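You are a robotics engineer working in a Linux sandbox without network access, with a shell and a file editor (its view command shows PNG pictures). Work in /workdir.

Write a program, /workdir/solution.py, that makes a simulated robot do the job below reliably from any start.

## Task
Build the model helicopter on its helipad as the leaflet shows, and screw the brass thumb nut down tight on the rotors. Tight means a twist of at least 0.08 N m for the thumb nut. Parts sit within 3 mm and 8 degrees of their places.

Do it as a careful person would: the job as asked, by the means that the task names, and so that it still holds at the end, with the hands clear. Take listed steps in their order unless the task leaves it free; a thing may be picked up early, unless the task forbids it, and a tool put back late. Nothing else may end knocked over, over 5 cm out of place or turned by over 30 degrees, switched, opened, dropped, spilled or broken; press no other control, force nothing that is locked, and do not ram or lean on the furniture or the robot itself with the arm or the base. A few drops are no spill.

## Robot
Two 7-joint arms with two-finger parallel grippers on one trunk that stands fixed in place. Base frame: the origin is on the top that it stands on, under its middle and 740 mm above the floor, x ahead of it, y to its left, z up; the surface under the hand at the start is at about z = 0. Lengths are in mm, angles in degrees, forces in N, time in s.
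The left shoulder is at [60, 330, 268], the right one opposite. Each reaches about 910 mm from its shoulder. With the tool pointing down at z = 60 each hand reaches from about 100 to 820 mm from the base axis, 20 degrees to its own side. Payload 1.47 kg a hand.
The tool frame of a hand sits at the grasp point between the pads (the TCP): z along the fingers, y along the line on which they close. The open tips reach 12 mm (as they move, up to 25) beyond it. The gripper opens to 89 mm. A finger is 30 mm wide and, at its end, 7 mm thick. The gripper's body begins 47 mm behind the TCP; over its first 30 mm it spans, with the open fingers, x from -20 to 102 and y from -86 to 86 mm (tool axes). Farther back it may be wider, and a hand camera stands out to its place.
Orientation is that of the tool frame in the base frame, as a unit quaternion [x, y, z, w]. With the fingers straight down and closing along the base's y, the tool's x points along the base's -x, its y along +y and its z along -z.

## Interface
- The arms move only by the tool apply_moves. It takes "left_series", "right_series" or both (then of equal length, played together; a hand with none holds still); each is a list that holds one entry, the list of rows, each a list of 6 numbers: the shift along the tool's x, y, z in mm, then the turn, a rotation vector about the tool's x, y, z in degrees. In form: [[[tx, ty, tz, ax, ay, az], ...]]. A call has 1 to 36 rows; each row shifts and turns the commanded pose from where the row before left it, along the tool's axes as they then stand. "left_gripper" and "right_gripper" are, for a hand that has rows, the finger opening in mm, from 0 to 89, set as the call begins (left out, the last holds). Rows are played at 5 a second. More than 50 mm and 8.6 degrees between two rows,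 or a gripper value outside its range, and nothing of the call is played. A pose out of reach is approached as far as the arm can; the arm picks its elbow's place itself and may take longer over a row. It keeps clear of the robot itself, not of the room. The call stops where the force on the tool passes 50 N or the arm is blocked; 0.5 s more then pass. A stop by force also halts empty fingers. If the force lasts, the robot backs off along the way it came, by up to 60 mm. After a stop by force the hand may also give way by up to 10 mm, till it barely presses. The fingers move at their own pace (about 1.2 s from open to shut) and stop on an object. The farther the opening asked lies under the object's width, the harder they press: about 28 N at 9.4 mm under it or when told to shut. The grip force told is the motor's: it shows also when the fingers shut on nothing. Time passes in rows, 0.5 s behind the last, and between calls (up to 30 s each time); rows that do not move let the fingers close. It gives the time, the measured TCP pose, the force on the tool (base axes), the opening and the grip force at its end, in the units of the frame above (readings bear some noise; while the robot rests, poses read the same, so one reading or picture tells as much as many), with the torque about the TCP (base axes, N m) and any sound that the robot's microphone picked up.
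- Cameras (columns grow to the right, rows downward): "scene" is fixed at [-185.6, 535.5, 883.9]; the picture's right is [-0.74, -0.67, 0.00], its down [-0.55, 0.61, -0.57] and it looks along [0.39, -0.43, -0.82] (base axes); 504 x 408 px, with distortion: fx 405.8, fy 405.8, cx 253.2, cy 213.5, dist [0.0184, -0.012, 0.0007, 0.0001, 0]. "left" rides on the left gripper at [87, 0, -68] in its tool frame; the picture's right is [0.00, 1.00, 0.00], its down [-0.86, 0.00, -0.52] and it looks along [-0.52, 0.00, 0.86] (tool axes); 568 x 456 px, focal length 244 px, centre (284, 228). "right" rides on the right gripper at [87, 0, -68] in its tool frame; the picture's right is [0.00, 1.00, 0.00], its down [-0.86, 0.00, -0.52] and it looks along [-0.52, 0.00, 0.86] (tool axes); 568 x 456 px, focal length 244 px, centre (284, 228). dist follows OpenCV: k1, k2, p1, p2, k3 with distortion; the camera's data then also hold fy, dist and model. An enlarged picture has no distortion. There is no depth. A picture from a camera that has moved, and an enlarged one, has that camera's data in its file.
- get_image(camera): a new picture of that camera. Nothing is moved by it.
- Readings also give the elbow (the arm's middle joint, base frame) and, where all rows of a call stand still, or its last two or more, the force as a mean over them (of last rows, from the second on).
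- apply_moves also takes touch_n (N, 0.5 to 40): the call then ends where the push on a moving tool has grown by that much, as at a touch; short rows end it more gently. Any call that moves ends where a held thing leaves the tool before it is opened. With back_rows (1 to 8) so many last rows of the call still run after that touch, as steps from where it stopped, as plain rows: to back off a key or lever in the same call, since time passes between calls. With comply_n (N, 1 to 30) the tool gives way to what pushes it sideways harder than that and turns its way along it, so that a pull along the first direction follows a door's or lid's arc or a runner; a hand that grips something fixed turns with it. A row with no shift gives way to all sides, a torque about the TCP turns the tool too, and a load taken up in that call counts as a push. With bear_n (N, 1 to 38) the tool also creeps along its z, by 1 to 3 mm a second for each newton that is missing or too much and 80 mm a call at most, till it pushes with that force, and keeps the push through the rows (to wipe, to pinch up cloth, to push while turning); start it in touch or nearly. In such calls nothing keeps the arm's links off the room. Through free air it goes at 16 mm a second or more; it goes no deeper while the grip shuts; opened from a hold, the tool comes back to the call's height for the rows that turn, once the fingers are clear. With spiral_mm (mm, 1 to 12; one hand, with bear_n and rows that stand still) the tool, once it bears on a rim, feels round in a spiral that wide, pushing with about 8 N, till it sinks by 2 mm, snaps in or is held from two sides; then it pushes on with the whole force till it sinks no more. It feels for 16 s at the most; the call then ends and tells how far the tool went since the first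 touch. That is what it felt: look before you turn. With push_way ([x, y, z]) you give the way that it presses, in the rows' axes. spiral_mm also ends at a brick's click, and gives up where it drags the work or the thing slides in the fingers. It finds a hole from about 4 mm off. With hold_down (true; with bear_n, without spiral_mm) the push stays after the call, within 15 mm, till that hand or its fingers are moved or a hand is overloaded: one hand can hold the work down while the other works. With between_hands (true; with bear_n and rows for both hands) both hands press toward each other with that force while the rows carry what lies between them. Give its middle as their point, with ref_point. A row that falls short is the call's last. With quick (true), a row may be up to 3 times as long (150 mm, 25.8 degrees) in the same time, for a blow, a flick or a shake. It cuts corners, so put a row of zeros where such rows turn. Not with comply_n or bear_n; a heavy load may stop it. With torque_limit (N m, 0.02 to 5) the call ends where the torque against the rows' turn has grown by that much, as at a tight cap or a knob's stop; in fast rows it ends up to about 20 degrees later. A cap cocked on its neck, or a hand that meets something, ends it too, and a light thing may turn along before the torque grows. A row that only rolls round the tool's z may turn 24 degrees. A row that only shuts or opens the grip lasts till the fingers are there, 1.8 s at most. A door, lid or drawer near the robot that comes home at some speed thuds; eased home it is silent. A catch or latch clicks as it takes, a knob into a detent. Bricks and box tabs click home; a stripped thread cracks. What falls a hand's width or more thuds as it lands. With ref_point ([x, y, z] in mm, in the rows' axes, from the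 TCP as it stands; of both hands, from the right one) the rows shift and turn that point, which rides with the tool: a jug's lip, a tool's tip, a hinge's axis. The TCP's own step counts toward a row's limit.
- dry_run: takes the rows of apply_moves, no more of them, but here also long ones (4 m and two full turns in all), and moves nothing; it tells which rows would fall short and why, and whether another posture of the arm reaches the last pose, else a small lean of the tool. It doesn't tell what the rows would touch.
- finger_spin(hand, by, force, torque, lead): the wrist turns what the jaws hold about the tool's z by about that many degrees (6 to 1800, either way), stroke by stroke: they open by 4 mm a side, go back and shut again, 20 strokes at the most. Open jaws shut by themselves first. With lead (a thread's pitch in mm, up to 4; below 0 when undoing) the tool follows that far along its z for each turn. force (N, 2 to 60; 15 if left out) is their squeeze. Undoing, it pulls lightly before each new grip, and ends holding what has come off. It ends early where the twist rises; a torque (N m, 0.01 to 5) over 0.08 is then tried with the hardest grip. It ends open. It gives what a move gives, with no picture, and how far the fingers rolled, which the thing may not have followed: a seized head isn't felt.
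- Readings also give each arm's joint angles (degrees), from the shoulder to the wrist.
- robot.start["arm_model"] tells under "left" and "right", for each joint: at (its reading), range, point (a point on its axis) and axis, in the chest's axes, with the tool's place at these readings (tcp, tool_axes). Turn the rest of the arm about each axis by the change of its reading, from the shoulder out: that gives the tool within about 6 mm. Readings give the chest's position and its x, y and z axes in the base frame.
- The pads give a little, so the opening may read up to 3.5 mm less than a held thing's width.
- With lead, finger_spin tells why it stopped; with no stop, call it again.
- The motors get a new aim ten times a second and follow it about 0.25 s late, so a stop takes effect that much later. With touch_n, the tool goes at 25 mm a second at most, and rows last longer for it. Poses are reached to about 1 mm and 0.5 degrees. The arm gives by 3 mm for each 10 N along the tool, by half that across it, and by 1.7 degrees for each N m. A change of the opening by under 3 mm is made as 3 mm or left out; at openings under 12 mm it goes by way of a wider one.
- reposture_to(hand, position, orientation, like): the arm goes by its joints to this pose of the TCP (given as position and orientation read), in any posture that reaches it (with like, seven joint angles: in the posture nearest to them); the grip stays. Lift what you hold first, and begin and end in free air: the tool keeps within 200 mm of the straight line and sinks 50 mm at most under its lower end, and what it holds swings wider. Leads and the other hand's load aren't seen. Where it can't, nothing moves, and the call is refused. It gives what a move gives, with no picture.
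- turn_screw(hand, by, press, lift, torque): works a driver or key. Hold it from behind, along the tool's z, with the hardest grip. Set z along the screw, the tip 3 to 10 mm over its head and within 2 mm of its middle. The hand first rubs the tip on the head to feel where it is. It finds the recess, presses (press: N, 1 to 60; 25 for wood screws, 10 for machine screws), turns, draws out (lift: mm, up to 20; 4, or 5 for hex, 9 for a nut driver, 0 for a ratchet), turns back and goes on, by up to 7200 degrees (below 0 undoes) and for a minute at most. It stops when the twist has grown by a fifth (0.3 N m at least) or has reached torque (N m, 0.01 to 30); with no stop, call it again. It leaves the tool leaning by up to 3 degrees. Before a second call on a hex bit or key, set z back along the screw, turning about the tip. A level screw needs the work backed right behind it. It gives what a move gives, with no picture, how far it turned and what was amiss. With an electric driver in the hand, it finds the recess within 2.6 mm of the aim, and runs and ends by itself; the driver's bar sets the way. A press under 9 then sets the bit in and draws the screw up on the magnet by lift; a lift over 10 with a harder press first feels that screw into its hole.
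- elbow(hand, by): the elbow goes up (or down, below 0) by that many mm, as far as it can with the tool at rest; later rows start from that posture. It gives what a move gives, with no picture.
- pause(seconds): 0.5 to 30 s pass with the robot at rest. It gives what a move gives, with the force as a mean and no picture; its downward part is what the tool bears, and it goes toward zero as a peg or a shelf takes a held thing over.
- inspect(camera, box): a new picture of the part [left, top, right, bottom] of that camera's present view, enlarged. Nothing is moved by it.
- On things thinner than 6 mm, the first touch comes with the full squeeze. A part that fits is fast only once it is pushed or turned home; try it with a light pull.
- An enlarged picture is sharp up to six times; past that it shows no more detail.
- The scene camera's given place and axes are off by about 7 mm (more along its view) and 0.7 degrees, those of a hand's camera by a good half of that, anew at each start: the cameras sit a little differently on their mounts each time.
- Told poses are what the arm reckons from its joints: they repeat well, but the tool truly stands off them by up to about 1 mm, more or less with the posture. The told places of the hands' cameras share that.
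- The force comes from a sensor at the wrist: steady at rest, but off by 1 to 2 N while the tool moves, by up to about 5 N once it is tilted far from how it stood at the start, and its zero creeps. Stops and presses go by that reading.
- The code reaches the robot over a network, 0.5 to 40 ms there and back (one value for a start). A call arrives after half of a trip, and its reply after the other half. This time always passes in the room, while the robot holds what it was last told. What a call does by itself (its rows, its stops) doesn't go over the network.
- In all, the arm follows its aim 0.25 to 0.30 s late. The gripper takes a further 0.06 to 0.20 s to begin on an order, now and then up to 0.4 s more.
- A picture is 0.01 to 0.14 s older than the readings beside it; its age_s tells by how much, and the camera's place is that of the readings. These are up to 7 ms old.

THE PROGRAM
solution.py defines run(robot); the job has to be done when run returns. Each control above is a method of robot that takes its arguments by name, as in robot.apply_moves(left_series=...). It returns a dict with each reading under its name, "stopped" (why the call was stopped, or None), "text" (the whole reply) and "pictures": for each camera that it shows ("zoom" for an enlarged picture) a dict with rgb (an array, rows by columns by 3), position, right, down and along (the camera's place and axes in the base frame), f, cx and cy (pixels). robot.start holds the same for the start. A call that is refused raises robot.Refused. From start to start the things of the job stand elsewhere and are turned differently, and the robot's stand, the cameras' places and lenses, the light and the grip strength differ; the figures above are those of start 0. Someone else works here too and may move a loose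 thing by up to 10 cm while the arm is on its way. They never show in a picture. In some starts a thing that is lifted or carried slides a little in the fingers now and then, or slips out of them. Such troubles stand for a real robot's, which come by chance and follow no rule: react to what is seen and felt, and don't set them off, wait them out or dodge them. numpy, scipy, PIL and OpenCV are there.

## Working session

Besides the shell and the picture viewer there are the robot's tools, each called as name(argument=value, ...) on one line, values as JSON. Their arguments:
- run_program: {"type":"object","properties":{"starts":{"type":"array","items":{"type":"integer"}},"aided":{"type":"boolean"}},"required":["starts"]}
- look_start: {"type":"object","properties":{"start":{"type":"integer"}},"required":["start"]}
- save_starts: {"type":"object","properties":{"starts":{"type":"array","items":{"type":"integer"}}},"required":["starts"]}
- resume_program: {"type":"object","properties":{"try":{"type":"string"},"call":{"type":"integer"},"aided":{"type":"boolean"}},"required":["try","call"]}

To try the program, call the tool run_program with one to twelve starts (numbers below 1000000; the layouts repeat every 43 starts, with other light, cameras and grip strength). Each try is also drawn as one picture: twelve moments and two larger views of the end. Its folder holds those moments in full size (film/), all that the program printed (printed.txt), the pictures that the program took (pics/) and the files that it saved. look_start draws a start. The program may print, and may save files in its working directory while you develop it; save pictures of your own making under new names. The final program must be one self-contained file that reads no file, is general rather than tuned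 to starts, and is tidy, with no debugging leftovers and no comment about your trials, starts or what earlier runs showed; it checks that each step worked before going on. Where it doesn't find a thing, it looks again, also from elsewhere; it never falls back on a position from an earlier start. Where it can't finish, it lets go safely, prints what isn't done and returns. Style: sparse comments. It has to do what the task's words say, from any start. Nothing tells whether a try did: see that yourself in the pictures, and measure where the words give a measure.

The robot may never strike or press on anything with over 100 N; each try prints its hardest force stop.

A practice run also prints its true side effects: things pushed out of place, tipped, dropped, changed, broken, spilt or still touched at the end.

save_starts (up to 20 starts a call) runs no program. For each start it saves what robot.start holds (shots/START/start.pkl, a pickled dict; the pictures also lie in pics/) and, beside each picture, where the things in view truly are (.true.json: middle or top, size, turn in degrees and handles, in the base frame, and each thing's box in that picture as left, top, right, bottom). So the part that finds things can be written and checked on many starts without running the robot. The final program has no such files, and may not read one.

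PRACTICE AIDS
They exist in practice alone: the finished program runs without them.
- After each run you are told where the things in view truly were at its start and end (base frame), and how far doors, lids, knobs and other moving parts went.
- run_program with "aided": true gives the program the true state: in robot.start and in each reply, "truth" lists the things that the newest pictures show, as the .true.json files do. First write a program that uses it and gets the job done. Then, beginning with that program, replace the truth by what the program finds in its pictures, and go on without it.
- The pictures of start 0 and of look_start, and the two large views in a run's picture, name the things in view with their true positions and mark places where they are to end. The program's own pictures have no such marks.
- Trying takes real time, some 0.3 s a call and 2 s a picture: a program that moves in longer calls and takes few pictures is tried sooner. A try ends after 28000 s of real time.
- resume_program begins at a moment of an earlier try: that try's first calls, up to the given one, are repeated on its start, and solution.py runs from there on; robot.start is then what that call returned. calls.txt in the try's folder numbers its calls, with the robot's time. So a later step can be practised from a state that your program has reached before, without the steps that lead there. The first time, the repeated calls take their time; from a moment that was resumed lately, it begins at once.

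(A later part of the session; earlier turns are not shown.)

```bash
cd /workdir && wc -l src/*.py solution.py && cat src/h_job.py
```

```text
   194 src/a_geom.py
   133 src/b_models.py
   150 src/c_vision.py
   200 src/d_arm.py
   148 src/e_room.py
   327 src/f_find.py
   233 src/g_plan.py
   592 src/h_job.py
    19 src/mont.py
  2039 solution.py
  4035 total
from g_plan import *

RIGID = ("helipad", "gear", "cabin", "canopy", "cowl")
SURVEYS = ((320, 170, 0), (270, 280, 50), (330, 90, -45))
CALIBRATION = (((180,), (0,)), ((45, 90), (30,)), ((270, 315), (30,)), ((135, 225), (-15,)))
# Shifts along and across the hand that are tried when a part doesn't start on its pins.
PROBES = ((0, 0), (0, 0), (1.5, 0), (-1.5, 0), (0, 1.3), (0, -1.3), (3, 0), (-3, 0))
# Shifts and turns that are tried when it catches on its way down.
NUDGES = ((0, 0, 0), (0, 0, 0), (0.9, 0, 0), (-0.9, 0, 0), (0, 0.8, 0), (0, -0.8, 0), (0, 0, 3), (0, 0, -3))
# These parts sit close by a wall of the cabin, and come down this far from their seats till they are past its top.
STANDOFF = {"boom": -4, "canopy": 4}
ROTORS = ("rotor", "second rotor")
TWIST, PITCH, NUT_HOME = 0.12, 1.0, 98


def on_helipad(name):
    return np.zeros(3) if name == "helipad" else on_helipad(STEPS[name][0]) + STEPS[name][1]


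@functools.lru_cache(maxsize=None)
def assembly(names):
    return joined([(SHAPES[name], on_helipad(name)) for name in names])


def hand_axes(T):
    """Level axes along and across the jaws, and the upright."""
    y = unit(T[:3, 1] * (1, 1, 0))
    return np.c_[np.cross(y, Z), y, Z]


def turned(T, pivot, R):
    return pose(pivot - R @ pivot, R) @ T


class Job(Planner):
    """Builds the helicopter step by step."""

    def __init__(self, robot):
        super().__init__(robot)
        self.built, self.doubtful, self.shifted, self.surveys, self.anchor = ["helipad"], set(), set(), 0, None

    def points(self, name):
        shape, T = self.things[name]
        return apply(T, shape.points)

    def put(self, name, T):
        self.things[name] = SHAPES[kind_of(name)], T

    def survey(self):
        """Takes panoramas of the table, from other places each time."""
        x, y, yaw = SURVEYS[self.surveys % len(SURVEYS)]
        self.panoramas, self.surveys = [], self.surveys + 1
        for arm in self.arms:
            side = np.sign(arm.base[1])
            for T in (sighting(np.array([x, side * y, 0]), 470, side * yaw * share, 15) for share in (1, 0.5, 0)):
                q = self.posture(arm, T)
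                if q is not None and self.hand_gap(T, 89, None) > 15:
                    self.go(arm, T, q)
                    arm.grip(89)
                    self.panoramas.append(arm.panorama())
                    break

    def search(self):
        """Finds the loose parts in the panoramas."""
        loose = [name for name in STEPS if name not in self.built]
        self.find_parts(loose)
        self.doubtful = {name for name in loose if self.merits.get(name, 0) < 0.95 or kind_of(name) == "rotor"}

    def find_helipad(self):
        aboard = {name: self.things.pop(name) for name in self.built[1:]}
        fits = self.spot("helipad", self.panoramas, self.on_table, False)
        self.things.update(aboard)
        if not fits or fits[0].merit < 0.4:
            raise Trouble("the helipad isn't in sight")
        self.move_helipad(fits[0].pose)
        self.anchor = fits[0].pose

    def move_helipad(self, T):
        for name in self.built[1:]:
            self.put(name, T @ inv(self.things["helipad"][1]) @ self.things[name][1])
        self.put("helipad", T)

    def prepare(self, name):
        """Finds everything and works out how the cameras sit."""
        self.things.setdefault("leaflet", (SHAPES["leaflet"], pose((435, 0, 0))))  # keeps the hands off the far side
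        self.survey()
        self.find_room()
        self.find_helipad()
        for arm in self.arms[::-1]:
            views = []
            for yaws, leans in CALIBRATION:
                with contextlib.suppress(Trouble):
                    views.append(self.observe(self.points("helipad"), "helipad", (), [arm], leans, yaws))
            while len(views) < len(CALIBRATION):
                views.append(self.observe(self.points("helipad"), "helipad", views, [arm]))
            self.calibrate(arm, views)
        for view in self.panoramas:
            view.camera = view.told @ min(self.arms, key=lambda arm: abs(arm.base[1] - view.eye[1])).mount
        self.play, self.anchor = 0.5, self.things["helipad"][1]
        self.find_room()
        self.search()
        say({k: round(float(v), 2) for k, v in self.merits.items()}, self.anchor[:3, 3], self.anchor[2, :3] * 57.3)  #DEV
        return True

    def close_views(self, pts, name):
        views = [self.observe(pts, name)]
        with contextlib.suppress(Trouble):
            views.append(self.observe(pts, name, views))
        return views

    def examine(self, name, guess):
        """Looks closely for a part near a guess; tells whether it is there."""
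        self.things.pop(name, None)
        views = self.close_views(apply(guess, SHAPES[kind_of(name)].points), name)
        fit = self.measure(name, views, guess)
        note(self, "examine", name, (self.last[name] or [None])[0], views)  #DEV
        if fit:
            self.put(name, fit.pose)
            self.doubtful.discard(name)
        return fit is not None

    def locate(self, name):
        """Makes sure of where a part lies, searching the table anew if it is gone."""
        if name in self.things:
            T = self.things[name][1]
            if name not in self.doubtful and T[2, 2] > 0.9999 or self.examine(name, T):
                return
        for _ in SURVEYS:
            self.survey()
            self.search()
            leads = [self.things[name][1]] if name in self.things else []
            for T in self.leads[name]:
                if all(np.linalg.norm((T - other)[:3, 3]) > 40 for other in leads):
                    leads.append(T)
            if any(self.examine(name, T) for T in leads[:3]):
                return
        raise Trouble(f"the {name} is nowhere to be seen")

    def follow(self, name, arm):
        """Corrects a part's place by a look from where the hand is."""
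        shape, T = self.things[name]
        view, others = arm.look(self.points(name)), self.standing(name, "board")
        fit = ranked(judged(shape, Fit(shape, T, [view], reaches, (4, 4, 0.02, 0.02, 0.02, 5), others=others), [view], others)
                     for reaches in ((6, 4, 2.5, 1.5, 1), (3, 2, 1.5, 1)))[0]
        note(self, "follow", name, fit, [view], T)  #DEV
        if fit.seen > 10:
            if fit.merit < 0.6:
                raise Trouble(f"the {name} isn't where it was")
            self.put(name, fit.pose @ pose(R=rot(Z, -rotvec(inv(T) @ fit.pose)[2] * (name in ROUND))))

    def guarded(self, arm, T, step=10):
        """Moves to a pose, ready to stop at a touch; returns what the arm falls short by."""
        stopped = arm.move(T, step, touch_n=5)
        error = T[:3, 3] - arm.tool[:3, 3]
        if stopped or np.linalg.norm(error) > 3.5:
            raise Trouble(f"the {arm.side} hand was held up: {stopped or 'out of reach'}")
        return error

    @contextlib.contextmanager
    def attempting(self, arm, T):
        """Makes the planner shy of a pose at which something goes wrong."""
        try:
            yield
        except Trouble:
            self.setbacks.append((arm, T))
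            raise

    def approach(self, arm, T, top):
        """Travels to the top pose in a posture from which the arm can go on down to T."""
        low = self.posture(arm, T)
        q = self.posture(arm, top) if low is None else self.posture(arm, top, low)
        try:
            if q is None:
                raise NoWay(f"the {arm.side} arm has no posture for that")
            self.go(arm, top, q)
            if arm.falls_short([shifted(T, (top - T)[:3, 3] / 2), T]):
                raise NoWay(f"the {arm.side} arm can't get down there")
        except NoWay:
            self.setbacks += [(arm, T)] * 3
            raise

    def pick(self, name, plan):
        arm, hold, shape = plan.arm, plan.hold, self.things[name][0]
        on_part = inv(self.things[name][1]) @ hold.pick
        self.approach(arm, hold.pick, self.hover(hold.pick, -hold.pick[:3, 2], 50))
        arm.grip(plan.opening)
        self.follow(name, arm)
        in_hand = apply(inv(on_part), shape.probes)
        between = in_hand[np.all(np.abs(in_hand[:, :2]) < (22, plan.opening / 2 + 14), 1)]
        with self.attempting(arm, hold.pick):
            for back in (50, np.clip(fingertip(plan.opening) - between[:, 2].min() + 5, 10, 30)):
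                self.guarded(arm, self.things[name][1] @ on_part @ pose(-back * Z))
        self.follow(name, arm)
        T = self.things[name][1] @ on_part
        with self.attempting(arm, hold.pick):
            arm.move(shifted(T, self.guarded(arm, T @ pose(-6 * Z))), 3, touch_n=3)
            off = apply(inv(T), arm.tool[:3, 3])
            if abs(off[2]) > 3:
                raise Trouble(f"the fingers don't get round the {name}")
            arm.grip(max(0, hold.grip.width - 14))
            say("grip", name, off.round(1), arm.width, hold.grip.width)  #DEV
            if not -min(5.5, 0.7 * hold.grip.width) < arm.width - hold.grip.width < 3:
                raise Trouble(f"the {name} isn't in the fingers as meant")
        arm.load, arm.span = (shape, pose(-off * (1, 0, 1)) @ inv(hold.tool)), arm.width
        del self.things[name]
        fit = self.held_fit(arm, self.held_view(arm), arm.tool @ arm.load[1], (2, 0.7, 0.25, 1, 0.7, 4), (4, 3, 2, 1.2, 0.8))
        note(self, "gripped", name, fit, [fit.edges[0].view], arm.tool @ arm.load[1], arm)  #DEV
        arm.load = shape, inv(arm.tool) @ fit.pose
        self.rise(name, arm)

    def rise(self, name, arm):
        """Lifts a part straight up till it is clear of everything."""
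        heights = [self.hover(arm.aim, Z, 5, arm.load)]
        heights += [shifted(heights[0], Z * more) for more in range(10, 130, 10)]
        T = next((T for T in heights if gap(arm.load[0], T @ arm.load[1], self.standing(), 8) >= 8), heights[0])
        if arm.move(T, 15) or not arm.holding:
            raise Trouble(f"the {name} didn't come up with the hand")

    def held_view(self, arm):
        pts = apply(arm.load[1], arm.load[0].probes)
        return arm.look(apply(arm.tool, pts[np.linalg.norm(pts - 20 * Z, axis=1) < 55]), 12)

    def held_fit(self, arm, view, guess, spread, reaches):
        shape, grasp = arm.load[0], apply(inv(arm.load[1]), 20 * Z)
        fit = judged(shape, Fit(shape, guess, [view], reaches, spread, hand_axes(arm.tool), pivot=grasp), [view])
        if shape in (SHAPES[kind] for kind in ROUND):
            fit.pose = fit.pose @ pose(R=rot(Z, -rotvec(inv(guess) @ fit.pose)[2]))
        return fit

    def check_hold(self, name, arm):
        """Looks how the part sits in the fingers, in which it may have slid."""
        if not arm.holding:
            raise Trouble(f"the {name} has slipped out")
        view, T, axes = self.held_view(arm), arm.tool @ arm.load[1], hand_axes(arm.tool)
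        fit = same = self.held_fit(arm, view, T, (1, 0.5, 0.1, 0.3, 0.3, 1), (1.5, 1, 0.8))
        for along, down, turn in ((0, 0, 0), (0, 4, 0), (0, 9, 0), (4, 2, 0), (-4, 2, 0), (0, 2, 12), (0, 2, -12)):
            guess = shifted(turned(T, apply(arm.tool, 20 * Z), rot(axes[:, 1], turn)), axes @ (along, 0, -down))
            other = self.held_fit(arm, view, guess, (4, 0.7, 4, 1, 8, 2), (4, 3, 2, 1.2, 0.8, 0.8))
            if other.support > max(fit.support, same.support + 0.07):
                fit = other
        note(self, "held" if fit is same else "SLID %.2f" % same.support, name, fit, [view], T, arm)  #DEV
        if fit.support < 0.5:
            raise Trouble(f"the {name} isn't seen in the fingers as it should be")
        arm.load = arm.load[0], inv(arm.tool) @ fit.pose

    def model_view(self, name, arm):
        ring = self.seat(name)[:3, 3] + np.array([X, -X, Y, -Y]) * 100
        view = arm.look(np.vstack([ring + Z * STEPS[name][2], ring * (1, 1, 0) + 26 * Z]), 0)
        if arm.load:
            view.blockers.append((arm.load[0], arm.tool @ arm.load[1]))
        return view

    def fit_helipad(self, name, views):
        """Corrects the model's place, as the last of the views has it."""
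        rigid = tuple(part for part in self.built if part in RIGID)
        shape, T, others = assembly(rigid), self.things["helipad"][1], self.standing("board", *rigid)
        pivot = on_helipad(name) * (1, 1, 0)
        level = turned(T, apply(T, pivot), swing(T[:3, 2], self.anchor[:3, 2]))
        level = shifted(level, Z * (apply(self.anchor, pivot) - apply(T, pivot))[2])
        options = dict(others=others, pivot=pivot)
        fit = Fit(shape, level, views, (2.5, 1.5, 1, 0.8), (5, 5, 0.6, 0.25, 0.25, 3), **options)
        if min(fit.supports, default=0) < 0.6:
            other = locked(shape, T, views[-1:], 4, spread=(10, 10, 2, 1.5, 1.5, 5), **options)
            if other.support > 0.1 + max(fit.supports[-1:], default=0):
                fit, self.anchor = other, other.pose
                del views[:-1]
        note(self, "pad", shape, fit, views[-1:], T)  #DEV
        if fit.supports[-1:] < [0.35]:
            self.doubtful.add("helipad")
            raise Trouble("the helipad has moved")
        self.move_helipad(shifted(fit.pose, -fit.offsets[-1]))
        if STEPS[name][0] == "boom":
            shape, T = self.things["boom"]
            fit = Fit(shape, T, views[-1:], (4, 2.5, 1.5, 1, 0.8), (0.4, 0.4, 0.1, 0.3, 0.3, 3),
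                      others=self.standing("board", "boom"), pivot=np.array([50, 0, 0]))
            note(self, "boom", "boom", fit, views[-1:], T)  #DEV
            self.put("boom", fit.pose)

    def lower(self, name, arm, goal):
        """Feels its way down to a goal from just over the pins; tells whether the part went home."""
        def height():
            return (arm.tool - goal)[:3, 3] @ seat[:3, 2]

        seat, depth = self.seat(name), STEPS[name][2]
        for along, across, turn in NUDGES:
            T = shifted(turned(goal, seat[:3, 3], rot(seat[:3, 2], turn)), hand_axes(goal) @ (along, across, 0))
            if along or across or turn:
                arm.move(shifted(T, seat[:3, 2] * (height() + 1)), 2)
            arm.move(shifted(T, seat[:3, 2] * -5), 3, touch_n=6)
            say("  lower %.1f" % height(), arm.read("ft_force"), (arm.tool - goal)[:2, 3].round(1), (arm.readings["stopped"] or "no stop")[:16])  #DEV
            if not arm.holding:
                raise Trouble(f"the {name} has slipped out")
            if height() < 1.8:
                return True
            if height() > depth - 2.5:
                break
        arm.move(shifted(goal, seat[:3, 2] * (depth + 4)), 5)
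        return False

    def mount(self, name, arm, symmetry):
        """Sets the held part on its pins or on the mast, and lets go."""
        def goal(height=0, standoff=0):
            return self.seat(name) @ pose((standoff, 0, height)) @ symmetry @ inv(arm.load[1])

        def look():
            self.check_hold(name, arm)
            views.append(self.model_view(name, arm))
            self.fit_helipad(name, views)

        depth, standoff, views = STEPS[name][2], STANDOFF.get(name, 0), []
        self.approach(arm, goal(), self.hover(goal(0, standoff), self.seat(name)[:3, 2], depth + 50, arm.load))
        look()
        with self.attempting(arm, goal()):
            for attempt, (along, across) in enumerate(PROBES):
                if attempt < 2:
                    self.guarded(arm, goal(depth + 8, standoff))
                    look()
                probe = hand_axes(arm.tool) @ (along, across, 0)
                T = shifted(goal(depth + 3), probe)
                stopped = arm.move(T, 10, touch_n=4)
                error = (T - arm.tool)[:3, 3] * (1, 1, 0)
                say(" try", attempt, error.round(1), stopped and stopped[:60])  #DEV
                if not arm.holding:
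                    raise Trouble(f"the {name} has slipped out")
                if stopped or np.linalg.norm(error) > 3.5:
                    arm.move(goal(depth + 8, standoff), 5)
                elif self.lower(name, arm, shifted(goal(), probe + error / 2)):
                    self.put(name, self.seat(name))
                    arm.release(10)
                    return
            raise Trouble(f"the {name} doesn't go on")

    def withdraw(self, arm):
        """Draws the open hand back along its fingers, then up."""
        arm.move(arm.aim @ pose(-35 * Z), 8)
        arm.move(self.hover(arm.aim, Z, 35), 20)

    def put_down(self, name, arm):
        """Sets the held part on a free place of the board."""
        self.memory, self.spots = {}, list(self.free_spots(name))
        _, place = self.setting_down(name, arm, inv(arm.load[1]), arm.width)
        if place is None:
            raise Trouble(f"no place to set the {name} down")
        T = place @ inv(arm.load[1])
        self.approach(arm, T, self.hover(T, Z, 30, arm.load))
        self.guarded(arm, shifted(T, Z * 25))
        arm.move(shifted(T, -Z * 5), 3, touch_n=3)
        arm.move(shifted(arm.aim, Z * 0.7))
        self.let_go(name, arm)

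    def let_go(self, name, arm):
        """Opens the fingers little by little, so that a leaning part eases down."""
        self.put(name, arm.tool @ arm.load[1])
        self.doubtful.add(name)
        arm.release(5)
        arm.move(arm.aim @ pose(-10 * Z), 2.5)
        arm.release(8)
        self.withdraw(arm)

    def seat_views(self, name):
        return self.close_views(apply(self.seat(name), SHAPES[kind_of(name)].points), name)

    def sits(self, name, views):
        """Whether the views show the part down on its seat; its place is noted also where it has stuck higher up."""
        def fitted(height, yaw):
            fit = Fit(shape, seat @ pose(Z * height, rot(Z, yaw)), views, (3, 2, 1.2, 0.8), (0.3, 0.3, 0.5, 0.7, 0.7, 4),
                      others=others, pivot=np.zeros(3))
            fit.off = inv(seat) @ fit.pose
            return judged(shape, fit, views, others, 0.06 * (fit.off[2, 3] < 2.5))

        self.fit_helipad(name, views)
        shape, seat, others = SHAPES[kind_of(name)], self.seat(name), self.standing(name, "board")
        yaws = range(-88, 92, 4) if kind_of(name) == "rotor" else (0,)
        yaw = max(yaws, key=lambda yaw: fitted(0, yaw).merit)
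        fit = ranked(fitted(height, yaw) for height in np.arange(0, STEPS[name][2] + 1, 4.5))[0]
        note(self, "sits %.2f" % fit.merit, name, fit, views, seat)  #DEV
        if fit.merit < 0.78:
            return False
        down = np.linalg.norm(fit.off[:3, 3]) < 2.5 and angle(fit.off[:3, 2], Z) < 5
        yaw = rotvec(fit.off)[2] * (name not in ROUND)
        self.put(name, seat @ pose(R=rot(Z, yaw)) if down else fit.pose)
        return down and abs(yaw) < (15 if kind_of(name) == "rotor" else 5)

    def choose(self, name):
        """The plan for a part, and whether it leads to the seat rather than to a better place to take it from."""
        direct = self.plan(name, True)
        if direct and direct.cost < (150 if name in self.shifted else 75):
            return direct, True
        aside = self.plan(name, False)
        if direct and not (aside and aside.cost + 40 < direct.cost):
            return direct, True
        if not aside:
            raise Trouble(f"no way to take hold of the {name}")
        return aside, False

    def add(self, name):
        """Has one go at a part; tells whether it is on."""
        if name in self.doubtful:
            near = name not in self.things or np.linalg.norm((self.things[name][1] - self.seat(name))[:2, 3]) < 90
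            if near and self.sits(name, self.seat_views(name)):
                return True
        self.locate(name)
        plan, for_seat = self.choose(name)
        say("==", name, desc(self, name, plan, for_seat), self.arms[0].readings["clock"])  #DEV
        self.pick(name, plan)
        if not for_seat:
            self.put_down(name, plan.arm)
            self.shifted.add(name)
            return False
        self.mount(name, plan.arm, plan.goal)
        self.doubtful.add(name)
        self.withdraw(plan.arm)
        return self.sits(name, [self.model_view(name, plan.arm)])

    def come_down(self, name, poses, opening, *without):
        """Brings an open hand down round a part of the model, to one of some poses on the helipad."""
        arm, T = self.reach([self.things["helipad"][1] @ T for T in poses], opening, (name, *without))
        on_pad = inv(self.things["helipad"][1]) @ T
        self.approach(arm, T, shifted(T, Z * 70))
        arm.grip(opening)
        self.fit_helipad(name, [self.model_view(name, arm)])
        with self.attempting(arm, T):
            T = self.things["helipad"][1] @ on_pad
            self.guarded(arm, shifted(T, self.guarded(arm, shifted(T, Z * 40))), 4)
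        return arm

    def pinch(self, name, spots, width, opening, *without):
        """Lines parts up with the helipad by closing the jaws to their width, with the tips at one of some spots."""
        poses = [pose(on_helipad(name) + spot + Z * fingertip(width), rot(Z, yaw) @ DOWN) for spot in spots for yaw in (0, 180)]
        arm = self.come_down(name, poses, opening, *without)
        arm.grip(width + 1.2)
        arm.release(10)
        self.withdraw(arm)

    def align_tail(self, name):
        """Takes up the boom's play on its pins; tells whether the tail is straight."""
        if name in self.doubtful:
            self.sits(name, self.seat_views(name))
        aside = (inv(self.things["helipad"][1]) @ self.things[name][1])[1, 3]
        say("tail %.1f" % aside)  #DEV
        if abs(aside) < 1.6:
            return True
        self.doubtful.add(name)
        self.pinch(name, [(3, 0, 2)], 14, 32)
        return False

    def skew(self, views):
        """How far, in degrees, the rotors stand turned from the fuselage at the most."""
        for name in ROTORS:
            self.sits(name, views)
        say("skew", [round(rotvec(inv(self.seat(name)) @ self.things[name][1])[2], 1) for name in ROTORS])  #DEV
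        return max(abs(rotvec(inv(self.seat(name)) @ self.things[name][1])[2]) for name in ROTORS)

    def align_rotors(self, name):
        """Turns the rotors along the fuselage; tells whether they are."""
        skew = self.skew(self.seat_views(name))
        if skew < 2.5:
            return True
        self.pinch(ROTORS[0], [(-60, 0, 1), (60, 0, 1)], 12.8, min(80, 26 + 2.7 * skew), ROTORS[1])
        return False

    def over_nut(self):
        top = (inv(self.things["helipad"][1]) @ self.things["nut"][1])[:3, 3] + Z * (4.5 + fingertip(26))
        return self.come_down("nut", [pose(top, rot(Z, yaw) @ DOWN) for yaw in range(0, 360, 30)], 40)

    def spin(self, arm, by):
        """Turns the nut and keeps track of its height; returns why the turning ended early, or None."""
        reply = arm.call("finger_spin", hand=arm.side, by=by, lead=np.sign(by) * PITCH, torque=TWIST if by > 0 else 4 * TWIST)
        arm.aim = arm.tool
        say({k: v for k, v in reply.items() if k[:4] not in ("left", "righ", "text", "ches", "trut", "pict")}, (inv(self.seat("nut")) @ arm.tool)[:3, 3].round(1))  #DEV
        sunk = np.sign(by) * abs(reply["fingers rolled"]) / 360 * PITCH
        self.put("nut", self.things["nut"][1] @ pose(-Z * min(sunk, self.nut_gap())))
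        return reply["stopped"]

    def nut_gap(self):
        return (inv(self.things["cabin"][1]) @ self.things["nut"][1])[2, 3] - NUT_HOME

    def fasten(self, name):
        """Runs the nut down the mast; tells whether it is tight, on rotors that are straight."""
        if name in self.doubtful:
            self.measure_nut(self.seat_views(name))
        arm, stopped = self.over_nut(), None
        for _ in range(5):
            stopped = self.spin(arm, 720)
            if stopped:
                break
            T = self.things[name][1]
            self.guarded(arm, pose(apply(T, Z * (4.5 + fingertip(26))), swing(arm.tool[:3, 2], -T[:3, 2]) @ arm.tool[:3, :3]), 3)
        self.withdraw(arm)
        views = self.seat_views(ROTORS[1])
        skew = self.skew(views)
        self.measure_nut(views)
        if stopped and "torque asked" not in stopped:
            raise Trouble(f"the nut was held up: {stopped}")
        if stopped and (self.nut_gap() > 2 or skew > 6):
            arm = self.over_nut()
            self.spin(arm, -120)
            self.withdraw(arm)
            self.persist(self.align_rotors, ROTORS[1], 4)
            return False
        return bool(stopped)

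    def measure_nut(self, views):
        self.fit_helipad("nut", views)
        shape, seat, others = SHAPES["nut"], self.seat("nut"), self.standing("nut", "board")
        fit = ranked(judged(shape, Fit(shape, seat @ pose(-Z * sunk), views, (2.5, 1.5, 1, 0.8), (0.5, 0.5, 2, 0.5, 0.5, 0.1),
                                       others=others), views, others) for sunk in (0, 3.2, 6.4))[0]
        note(self, "nut %.2f" % fit.merit, "nut", fit, views, seat)  #DEV
        if fit.merit < 0.7:
            raise Trouble("the nut isn't seen on the mast")
        self.put("nut", seat @ pose(Z * (inv(seat) @ fit.pose)[2, 3]))
        self.doubtful.discard("nut")

    def recover(self, name):
        """Brings the hands back to free air, empty."""
        self.doubtful.add(name)
        self.arms[0].call("pause", seconds=0.5)
        for arm in self.arms:
            arm.aim = arm.tool
            if arm.holding:
                self.rise(name, arm)
                self.put_down(name, arm)
            elif arm.load:
                below = (arm.tool @ arm.load[1])[:3, 3]
                self.put(name, pose((*below[:2], self.ground(below)), (arm.tool @ arm.load[1])[:3, :3]))
                arm.load = None
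            if self.hover(arm.aim, Z, 0)[2, 3] > arm.aim[2, 3] + 5 or self.hand_gap(arm.tool, arm.width, None) < 10:
                arm.release(8)
                self.withdraw(arm)
        if "helipad" in self.doubtful and self.play < 1:
            self.survey()
            self.find_helipad()
            self.search()
            self.doubtful.add(name)

    def persist(self, step, name, goes):
        """Repeats a step till it has worked."""
        troubled, self.setbacks = False, []
        for _ in range(goes):
            try:
                if troubled:
                    self.recover(name)
                troubled = False
                if step(name):
                    self.doubtful.discard(name)
                    return
            except Trouble as trouble:
                print(f"{str(trouble)[:110]}; trying again")
                say("!!", trouble)  #DEV
                troubled = True
        raise Trouble(f"the {name} could not be got right")

    def leave(self, name):
        """Sets down what is still held and takes the arms out of the way."""
        with contextlib.suppress(Trouble):
            self.recover(name)
        for arm in self.arms:
            with contextlib.suppress(Trouble):
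                if arm.holding:
                    arm.move(shifted(arm.tool, -Z * arm.tool[2, 3]), 5, touch_n=3)
                    self.let_go(name, arm)
                self.retire(arm)

    def build(self):
        if restore(self): return self.go_on()  #DEV
        self.persist(self.prepare, "helipad", 4)
        checkpoint(self); self.go_on()  #DEV
    def go_on(self):  #DEV
        for name in STEPS:
            if name in self.built: continue  #DEV
            self.persist(self.add, name, 20)
            self.built.append(name)
            if name == "cabin":
                self.floor = 62
            if name == "fin":
                with contextlib.suppress(Trouble):
                    self.persist(self.align_tail, name, 3)
            checkpoint(self)  #DEV
        self.persist(self.align_rotors, ROTORS[1], 6)
        self.persist(self.fasten, "nut", 6)


def run(robot):
    job = Job(robot)
    try:
        job.build()
        print("The helicopter is built and its nut is tight.")
    except Trouble as trouble:
        missing = [name for name in STEPS if name not in job.built]
        print(f"Not finished: {trouble}. Still to do: {', '.join(missing + ['tightening the nut'])}.")
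    job.leave(next((name for name in STEPS if name not in job.built), "nut"))
    report(job)  #DEV
```

```bash
cd /workdir && cat src/a_geom.py src/b_models.py
```

```text
import collections
import contextlib
import functools
import itertools

import cv2
import numpy as np
from scipy.sparse.csgraph import dijkstra
from scipy.spatial import ConvexHull
from scipy.spatial.transform import Rotation

X, Y, Z = np.eye(3)


def unit(v):
    return v / np.maximum(np.linalg.norm(v, axis=-1, keepdims=True), 1e-12)


def rot(axis, degrees=1.0):
    return Rotation.from_rotvec(np.radians(degrees) * np.asarray(axis, float)).as_matrix()


def rotvec(R):
    return np.degrees(Rotation.from_matrix(R[:3, :3]).as_rotvec())


def pose(p=(0, 0, 0), R=np.eye(3)):
    T = np.eye(4)
    T[:3, :3], T[:3, 3] = R, p
    return T


def inv(T):
    return pose(-T[:3, :3].T @ T[:3, 3], T[:3, :3].T)


def apply(T, pts):
    return np.asarray(pts, float) @ T[:3, :3].T + T[:3, 3]


def shifted(T, by):
    return pose(T[:3, 3] + by, T[:3, :3])


def angle(a, b):
    return np.degrees(np.arccos(np.clip(np.dot(unit(a), unit(b)), -1, 1)))


def swing(a, b):
    """The smallest rotation that takes direction a to direction b."""
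    axis = np.cross(a, b)
    if np.linalg.norm(axis) < 1e-9:
        axis = np.cross(a, X if abs(a[0]) < 0.9 else Y)
    return rot(unit(axis), angle(a, b))


class Solid:
    """A convex body lofted between two rings of points."""

    def __init__(self, a, b, colour):
        a, b = np.array(a, float), np.array(b, float)
        n = len(a)
        self.points, self.colour = np.vstack([a, b]), colour
        self.faces = [a, b] + [np.array([a[i], a[(i + 1) % n], b[(i + 1) % n], b[i]]) for i in range(n)]
        middles = np.array([f.mean(0) for f in self.faces])
        normals = unit(np.array([np.cross(f - m, np.roll(f, -1, 0) - m).sum(0) for f, m in zip(self.faces, middles)]))
        normals *= np.sign(np.sum(normals * (middles - self.points.mean(0)), 1))[:, None]
        self.normals, self.offsets = normals, np.sum(normals * middles, 1)
        self.edges = []
        for i in range(n):
            j, side = (i + 1) % n, normals[2 + i]
            self.edges += [(a[i], a[j], normals[0], side, 0), (b[i], b[j], normals[1], side, 0),
                           (a[j], b[j], side, normals[2 + j], 0)]


def level(outline, z):
    return [(x, y, z) for x, y in outline]


def prism(outline, z0, z1, colour, top=None):
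    return Solid(level(outline, z0), level(outline if top is None else top, z1), colour)


def mirrored(half):
    return list(half) + [(x, -y) for x, y in half[::-1]]


def circle(x, y, r, n=24, phase=0):
    return [(x + r * np.cos(a), y + r * np.sin(a)) for a in (np.arange(n) + phase) * 2 * np.pi / n]


def rect(x0, x1, y0, y1):
    return [(x0, y0), (x1, y0), (x1, y1), (x0, y1)]


def chamfered(x0, x1, y, cx, cy):
    return mirrored([(x0, cy - y), (x0 + cx, -y), (x1 - cx, -y), (x1, cy - y)])


def marking(ring, normal, bright):
    """Edges of a painted shape or hole; bright is +1 if its inside is the lighter side, -1 if the darker."""
    ring, normal = np.array(ring, float), np.array(normal, float)
    if np.cross(ring - ring.mean(0), np.roll(ring, -1, 0) - ring.mean(0)).sum(0) @ normal < 0:
        ring = ring[::-1]
    return [(p, q, normal, normal, bright) for p, q in zip(ring, np.roll(ring, -1, 0))]


class Shape:
    """Convex solids with points sampled along their edges."""

    def __init__(self, solids, markings=(), step=1.5):
        self.solids, self.markings = solids, markings
        self.points = np.vstack([s.points for s in solids])
        self.normals = np.vstack([s.normals for s in solids])
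        self.offsets = np.concatenate([s.offsets for s in solids])
        self.first = np.cumsum([0] + [len(s.offsets) for s in solids[:-1]])
        self.low, self.high = self.points.min(0), self.points.max(0)
        self.middle, self.radius = (self.low + self.high) / 2, np.linalg.norm(self.high - self.low) / 2
        edges = [e for s in solids for e in s.edges] + list(markings)
        p, q, n1, n2, bright = (np.array(c) for c in zip(*edges))
        count = np.maximum(1, np.round(np.linalg.norm(q - p, axis=1) / step)).astype(int)
        k = np.repeat(np.arange(len(p)), count)
        t = np.concatenate([(np.arange(c) + 0.5) / c for c in count])
        at = p[k] + (q - p)[k] * t[:, None]
        painted = k >= len(edges) - len(markings)
        beside = unit(np.cross(unit(n1 + n2)[k], (q - p)[k]))
        buried = (self.distance(at + 0.12 * unit(n1 + n2)[k] + 0.2 * beside) < 0) & \
                 (self.distance(at + 0.12 * unit(n1 + n2)[k] - 0.2 * beside) < 0)
        flush = np.zeros(len(k), bool)
        for n in (n1[k], n2[k]):
            onward = unit(np.cross(n, (q - p)[k]))
            flat = [(self.distance(at + s * onward - 0.1 * n) < 0) & (self.distance(at + s * onward + 0.1 * n) > 0)
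                    for s in (0.5, -0.5)]
            flush |= flat[0] & flat[1]
        keep = painted | ~(buried | flush)
        k, self.at = k[keep], at[keep]
        self.tangent, self.n1, self.n2, self.bright = unit(q - p)[k], n1[k], n2[k], bright[k]
        self.d1, self.d2 = np.sum(self.at * self.n1, 1), np.sum(self.at * self.n2, 1)
        self.sharp = painted[keep] | (np.sum(self.n1 * self.n2, 1) < 0.9)
        self.probes = np.vstack([self.points, self.at[np.unique(np.round(self.at / 3), axis=0, return_index=True)[1]]])

    def skin(self):
        """Points spread over the surface, with their normals and colours."""
        triangles = [(f[0], f[i], f[i + 1], n, s.colour) for s in self.solids
                     for f, n in zip(s.faces, s.normals) for i in range(1, len(f) - 1)]
        a, b, c, normals, colours = (np.array(column) for column in zip(*triangles))
        area = np.cumsum(np.linalg.norm(np.cross(b - a, c - a), axis=1))
        k = np.searchsorted(area, (np.arange(240) + 0.5) / 240 * area[-1])
        w = np.random.default_rng(0).dirichlet((1, 1, 1), len(k))
        pts = a[k] * w[:, :1] + b[k] * w[:, 1:2] + c[k] * w[:, 2:] + 0.5 * normals[k]
        free = self.distance(pts) > 0
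        return pts[free], normals[k][free], colours[k][free]

    def distance(self, pts):
        """A lower bound of each point's distance from the shape; negative inside."""
        return np.maximum.reduceat(pts @ self.normals.T - self.offsets, self.first, axis=1).min(1)

    def least_distance(self, pts, enough):
        near = pts[np.maximum(self.low - pts, pts - self.high).max(1) < enough]
        return min(enough, self.distance(near).min()) if len(near) else enough

    def hides(self, pts, eye, grow=-0.15):
        """Whether the shape lies between each point and the eye."""
        gap = self.offsets + grow - pts @ self.normals.T
        rate = (eye - pts) @ self.normals.T
        t = gap / np.where(np.abs(rate) < 1e-9, 1e-9, rate)
        enter = np.maximum.reduceat(np.where(rate <= -1e-9, t, 0), self.first, axis=1)
        leave = np.minimum.reduceat(np.where(rate > -1e-9, t, 1), self.first, axis=1)
        return (np.maximum(enter, 0) < np.minimum(leave, 1)).any(1)

    def seen_edges(self, eye, most=2000):
        """Indices of the edge points in sight from the eye, and which of them lie on an outline."""
        f1, f2 = self.n1 @ eye > self.d1, self.n2 @ eye > self.d2
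        k = np.flatnonzero((f1 != f2) | (f1 & self.sharp))
        k = k[::len(k) // most + 1]
        k = k[~self.hides(self.at[k], eye)]
        return k, (f1 != f2)[k]


def joined(placed):
    """One shape made of (shape, offset) pairs."""
    return Shape([Solid(*np.split(s.points + at, 2), s.colour) for shape, at in placed for s in shape.solids],
                 [(p + at, q + at, *rest) for shape, at in placed for p, q, *rest in shape.markings], 2)


def gap(shape, T, others, enough=30):
    """The least distance from a shape at a pose to other (shape, pose) pairs, as far as it is under enough."""
    for other, P in others:
        if np.linalg.norm(apply(P, other.middle) - apply(T, shape.middle)) < shape.radius + other.radius + enough:
            between = inv(P) @ T
            enough = other.least_distance(apply(between, shape.probes), enough)
            enough = shape.least_distance(apply(inv(between), other.probes), enough)
    return enough
from a_geom import *

# Parts are modelled upright, nose toward +x, with their underside at z = 0.


def pin(x, y, z0, z1, colour="wood", tip=1.8):
    return [prism(circle(x, y, 3, 16), z0, z1 - 1.5, colour),
            prism(circle(x, y, 3, 16), z1 - 1.5, z1, colour, circle(x, y, tip, 16))]


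def holes(spots, z, up):
    return [e for x, y in spots for e in marking(level(circle(x, y, 3.2), z), Z * up, -1)]


def side_panels(y, boxes, bright):
    return [e for s in (-1, 1) for box in boxes
            for e in marking([(x, s * y, z) for x, z in rect(*box)], Y * s, bright)]


def bar(section, x0, x1, colour):
    return Solid([(x0, y, z) for y, z in section], [(x1, y, z) for y, z in section], colour)


def helipad_shape():
    solids = [prism(rect(-135, 135, -55, 55), 0, 18, "slate"), prism(circle(-78, 0, 5), 18, 57, "wood")]
    paint = [(rect(-131.5, 131.5, -51.4, 51.4), 1), (rect(-129.9, 129.9, -49.9, 49.9), -1),
             (circle(52.3, 0, 49.8, 64), 1), (circle(52.3, 0, 46, 64), -1), ([(108.3, -18), (126, 0), (108.3, 18)], 1)]
    return Shape(solids + pin(33, 0, 18, 42) + pin(67, 0, 18, 42),
                 [e for ring, bright in paint for e in marking(level(ring, 18.2), Z, bright)], 3)


def gear_shape():
    solids = [prism(chamfered(-27, 27, 12.8, 3.5, 3), 7, 15, "dark")]
    skid = [(y + np.sign(y), z + np.sign(z)) for y, z in circle(0, 0, 2, 20, 0.5)]
    for s in (-1, 1):
        solids.append(bar([(25 * s + y, 3 + z) for y, z in skid], -41.6, 41.6, "dark"))
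        leg = [(14 * s, 15), (27 * s, 5.5), (23 * s, 4), (12 * s, 11)]
        solids += [bar(leg, x - 3, x + 3, "dark") for x in (-20, 20)]
    spots = [(-17, 0), (17, 0)]
    return Shape(solids, holes(spots, 15, 1) + holes(spots, 7, -1))


def cabin_shape():
    solids = [prism(rect(-35, 29, -22, 22), 0, 42, "grey"),
              prism(mirrored([(29, -22), (55, -18), (65, -8)]), 0, 16, "grey"),
              prism(mirrored([(-65, -12), (-35, -21.8)]), 0, 24, "grey")]
    solids += pin(-3, 0, 42, 110, "brass", 2) + pin(-23, 0, 42, 51) + pin(44, -8, 16, 25) + pin(44, 8, 16, 25)
    solids += pin(-58, 0, 24, 33) + pin(-45, 0, 24, 33)
    panels = side_panels(22, [(-27, -9, 24, 37), (1, 19, 24, 37), (-34, 28, 10, 17)], 0)
    return Shape(solids, panels + holes([(-20, 0), (14, 0)], 0, -1))


def boom_shape():
    solids = [prism(mirrored([(-66, -7), (36, -11), (66, -11)]), 0, 15, "grey"),
              prism(rect(-36, -18, -24, 24), 9.5, 12.5, "orange")]
    return Shape(solids + pin(-58, 0, 15, 24) + pin(-45, 0, 15, 24), holes([(44, 0), (57, 0)], 0, -1))


def canopy_shape():
    base, top = mirrored([(-17, -21), (7, -17.5), (17, -8)]), mirrored([(-17, -17.5), (-7, -15), (-2, -7.5)])
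    return Shape([prism(base, 0, 12, "blue"), prism(base, 12, 25, "blue", top)], holes([(-3, -8), (-3, 8)], 0, -1), 1)


def fin_shape():
    outline = [(-11, 12), (17, 12), (-3, 33), (-17, 33)]
    blade = Solid([(x, -3, z) for x, z in outline], [(x, 3, z) for x, z in outline], "red")
    return Shape([prism(chamfered(-11, 17, 7, 2, 2), 0, 12, "red"), blade], holes([(-3.5, 0), (9.5, 0)], 0, -1), 1)


def cowl_shape():
    spots = [(-16, 0), (4, 0)]
    return Shape([prism(mirrored([(-26, -12), (-18, -17), (18, -17), (26, -9)]), 0, 16, "white")],
                 holes(spots, 16, 1) + holes(spots, 0, -1) + side_panels(17, [(-12, 10, 5, 11)], -1), 1)


def rotor_shape():
    solids = [prism(circle(0, 0, 11), 0, 14, "grey")]
    for x0, x1, colour in (-104, -88, "yellow"), (-88, 88, "dark"), (88, 104, "yellow"):
        solids.append(prism(rect(x0, x1, -6.4, 6.4), 8, 11, colour))
    tips = [e for x0 in (-104, 88) for z, up in ((11, 1), (8, -1))
            for e in marking(level(rect(x0, x0 + 16, -6.4, 6.4), z), Z * up, 1)[1 if x0 < 0 else 3::4]]
    return Shape(solids, holes([(0, 0)], 14, 1) + holes([(0, 0)], 0, -1) + tips)


def spacer_shape():
    rim, face = circle(0, 0, 8), circle(0, 0, 7.5)
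    return Shape([prism(face, 0, 0.5, "steel", rim), prism(rim, 0.5, 11.5, "steel"), prism(rim, 11.5, 12, "steel", face)],
                 holes([(0, 0)], 12, 1) + holes([(0, 0)], 0, -1), 1)


def nut_shape():
    return Shape([prism(circle(0, 0, 13), 4, 13, "brass"), prism(circle(0, 0, 7), 0, 4, "brass")],
                 holes([(0, 0)], 13, 1) + holes([(0, 0)], 0, -1), 1)


def leaflet_shape():
    """A tent of card; the origin lies at the middle of its printed face's lower edge."""
    outline = [(0, 0), (193, 0), (135, 265)]
    return Shape([Solid([(x, -210, z) for x, z in outline], [(x, 210, z) for x, z in outline], "white")], step=6)


def board_shape():
    strips = [prism(rect(82, 108, y - 4, y + 4), 8, 11, "wood") for y in (215, 300)]
    return Shape([prism(rect(-140, 140, -380, 380), 0, 8, "green")] + strips, step=3)


TABLE = Shape([prism(rect(-300, 1200, -1200, 1200), -400, 0, "wood")], step=1000), np.eye(4)
TRUNK = Shape([prism(rect(-300, 75, -55, 55), 0, 130, "dark"), prism(rect(-200, -50, -60, 60), 700, 950, "dark"),
               prism(rect(-45, 15, -25, 25), 130, 700, "dark", rect(-190, -130, -25, 25))], step=20), np.eye(4)
PLINTH = Shape([prism(circle(0, 0, 79), 0, 290, "grey")], step=15)
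SHAPES = {"board": board_shape(), "leaflet": leaflet_shape(),
          "helipad": helipad_shape(), "gear": gear_shape(), "cabin": cabin_shape(), "boom": boom_shape(),
          "canopy": canopy_shape(), "fin": fin_shape(), "cowl": cowl_shape(), "rotor": rotor_shape(),
          "spacer": spacer_shape(), "nut": nut_shape()}


def fingertip(opening):
    """How far the tips reach beyond the TCP: the fingers swing on 55 mm links."""
    return np.sqrt(55 ** 2 - (opening / 2 - 9) ** 2) - 30


@functools.lru_cache(maxsize=None)
def hand_shape(opening, fingers=True):
    tip, y = fingertip(opening), opening / 2
    solids = [prism(rect(-20, 20, -52, 52), -77, -47, "hand"), prism(rect(-43, 43, -64, 64), -160, -77, "hand"),
              prism(rect(68, 102, -24, 24), -98, -55, "camera")]
    for s in (-1, 1):
        solids += [prism(rect(-15, 15, s * y, s * (y + 7)), tip - 48, tip, "finger"),
                   prism(rect(-13, 13, s * (y + 7), s * (y + 27)), tip - 48, tip - 13, "hand",
                         rect(-13, 13, s * (y + 7), s * (y + 13))),
                   prism(rect(-19, 19, s * 10, s * max(50, y + 42)), -77, tip - 46, "hand",
                         rect(-19, 19, s * (y + 3), s * (y + 36)))]
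    return Shape([s for s in solids if fingers or s.colour != "finger"], step=6)
```

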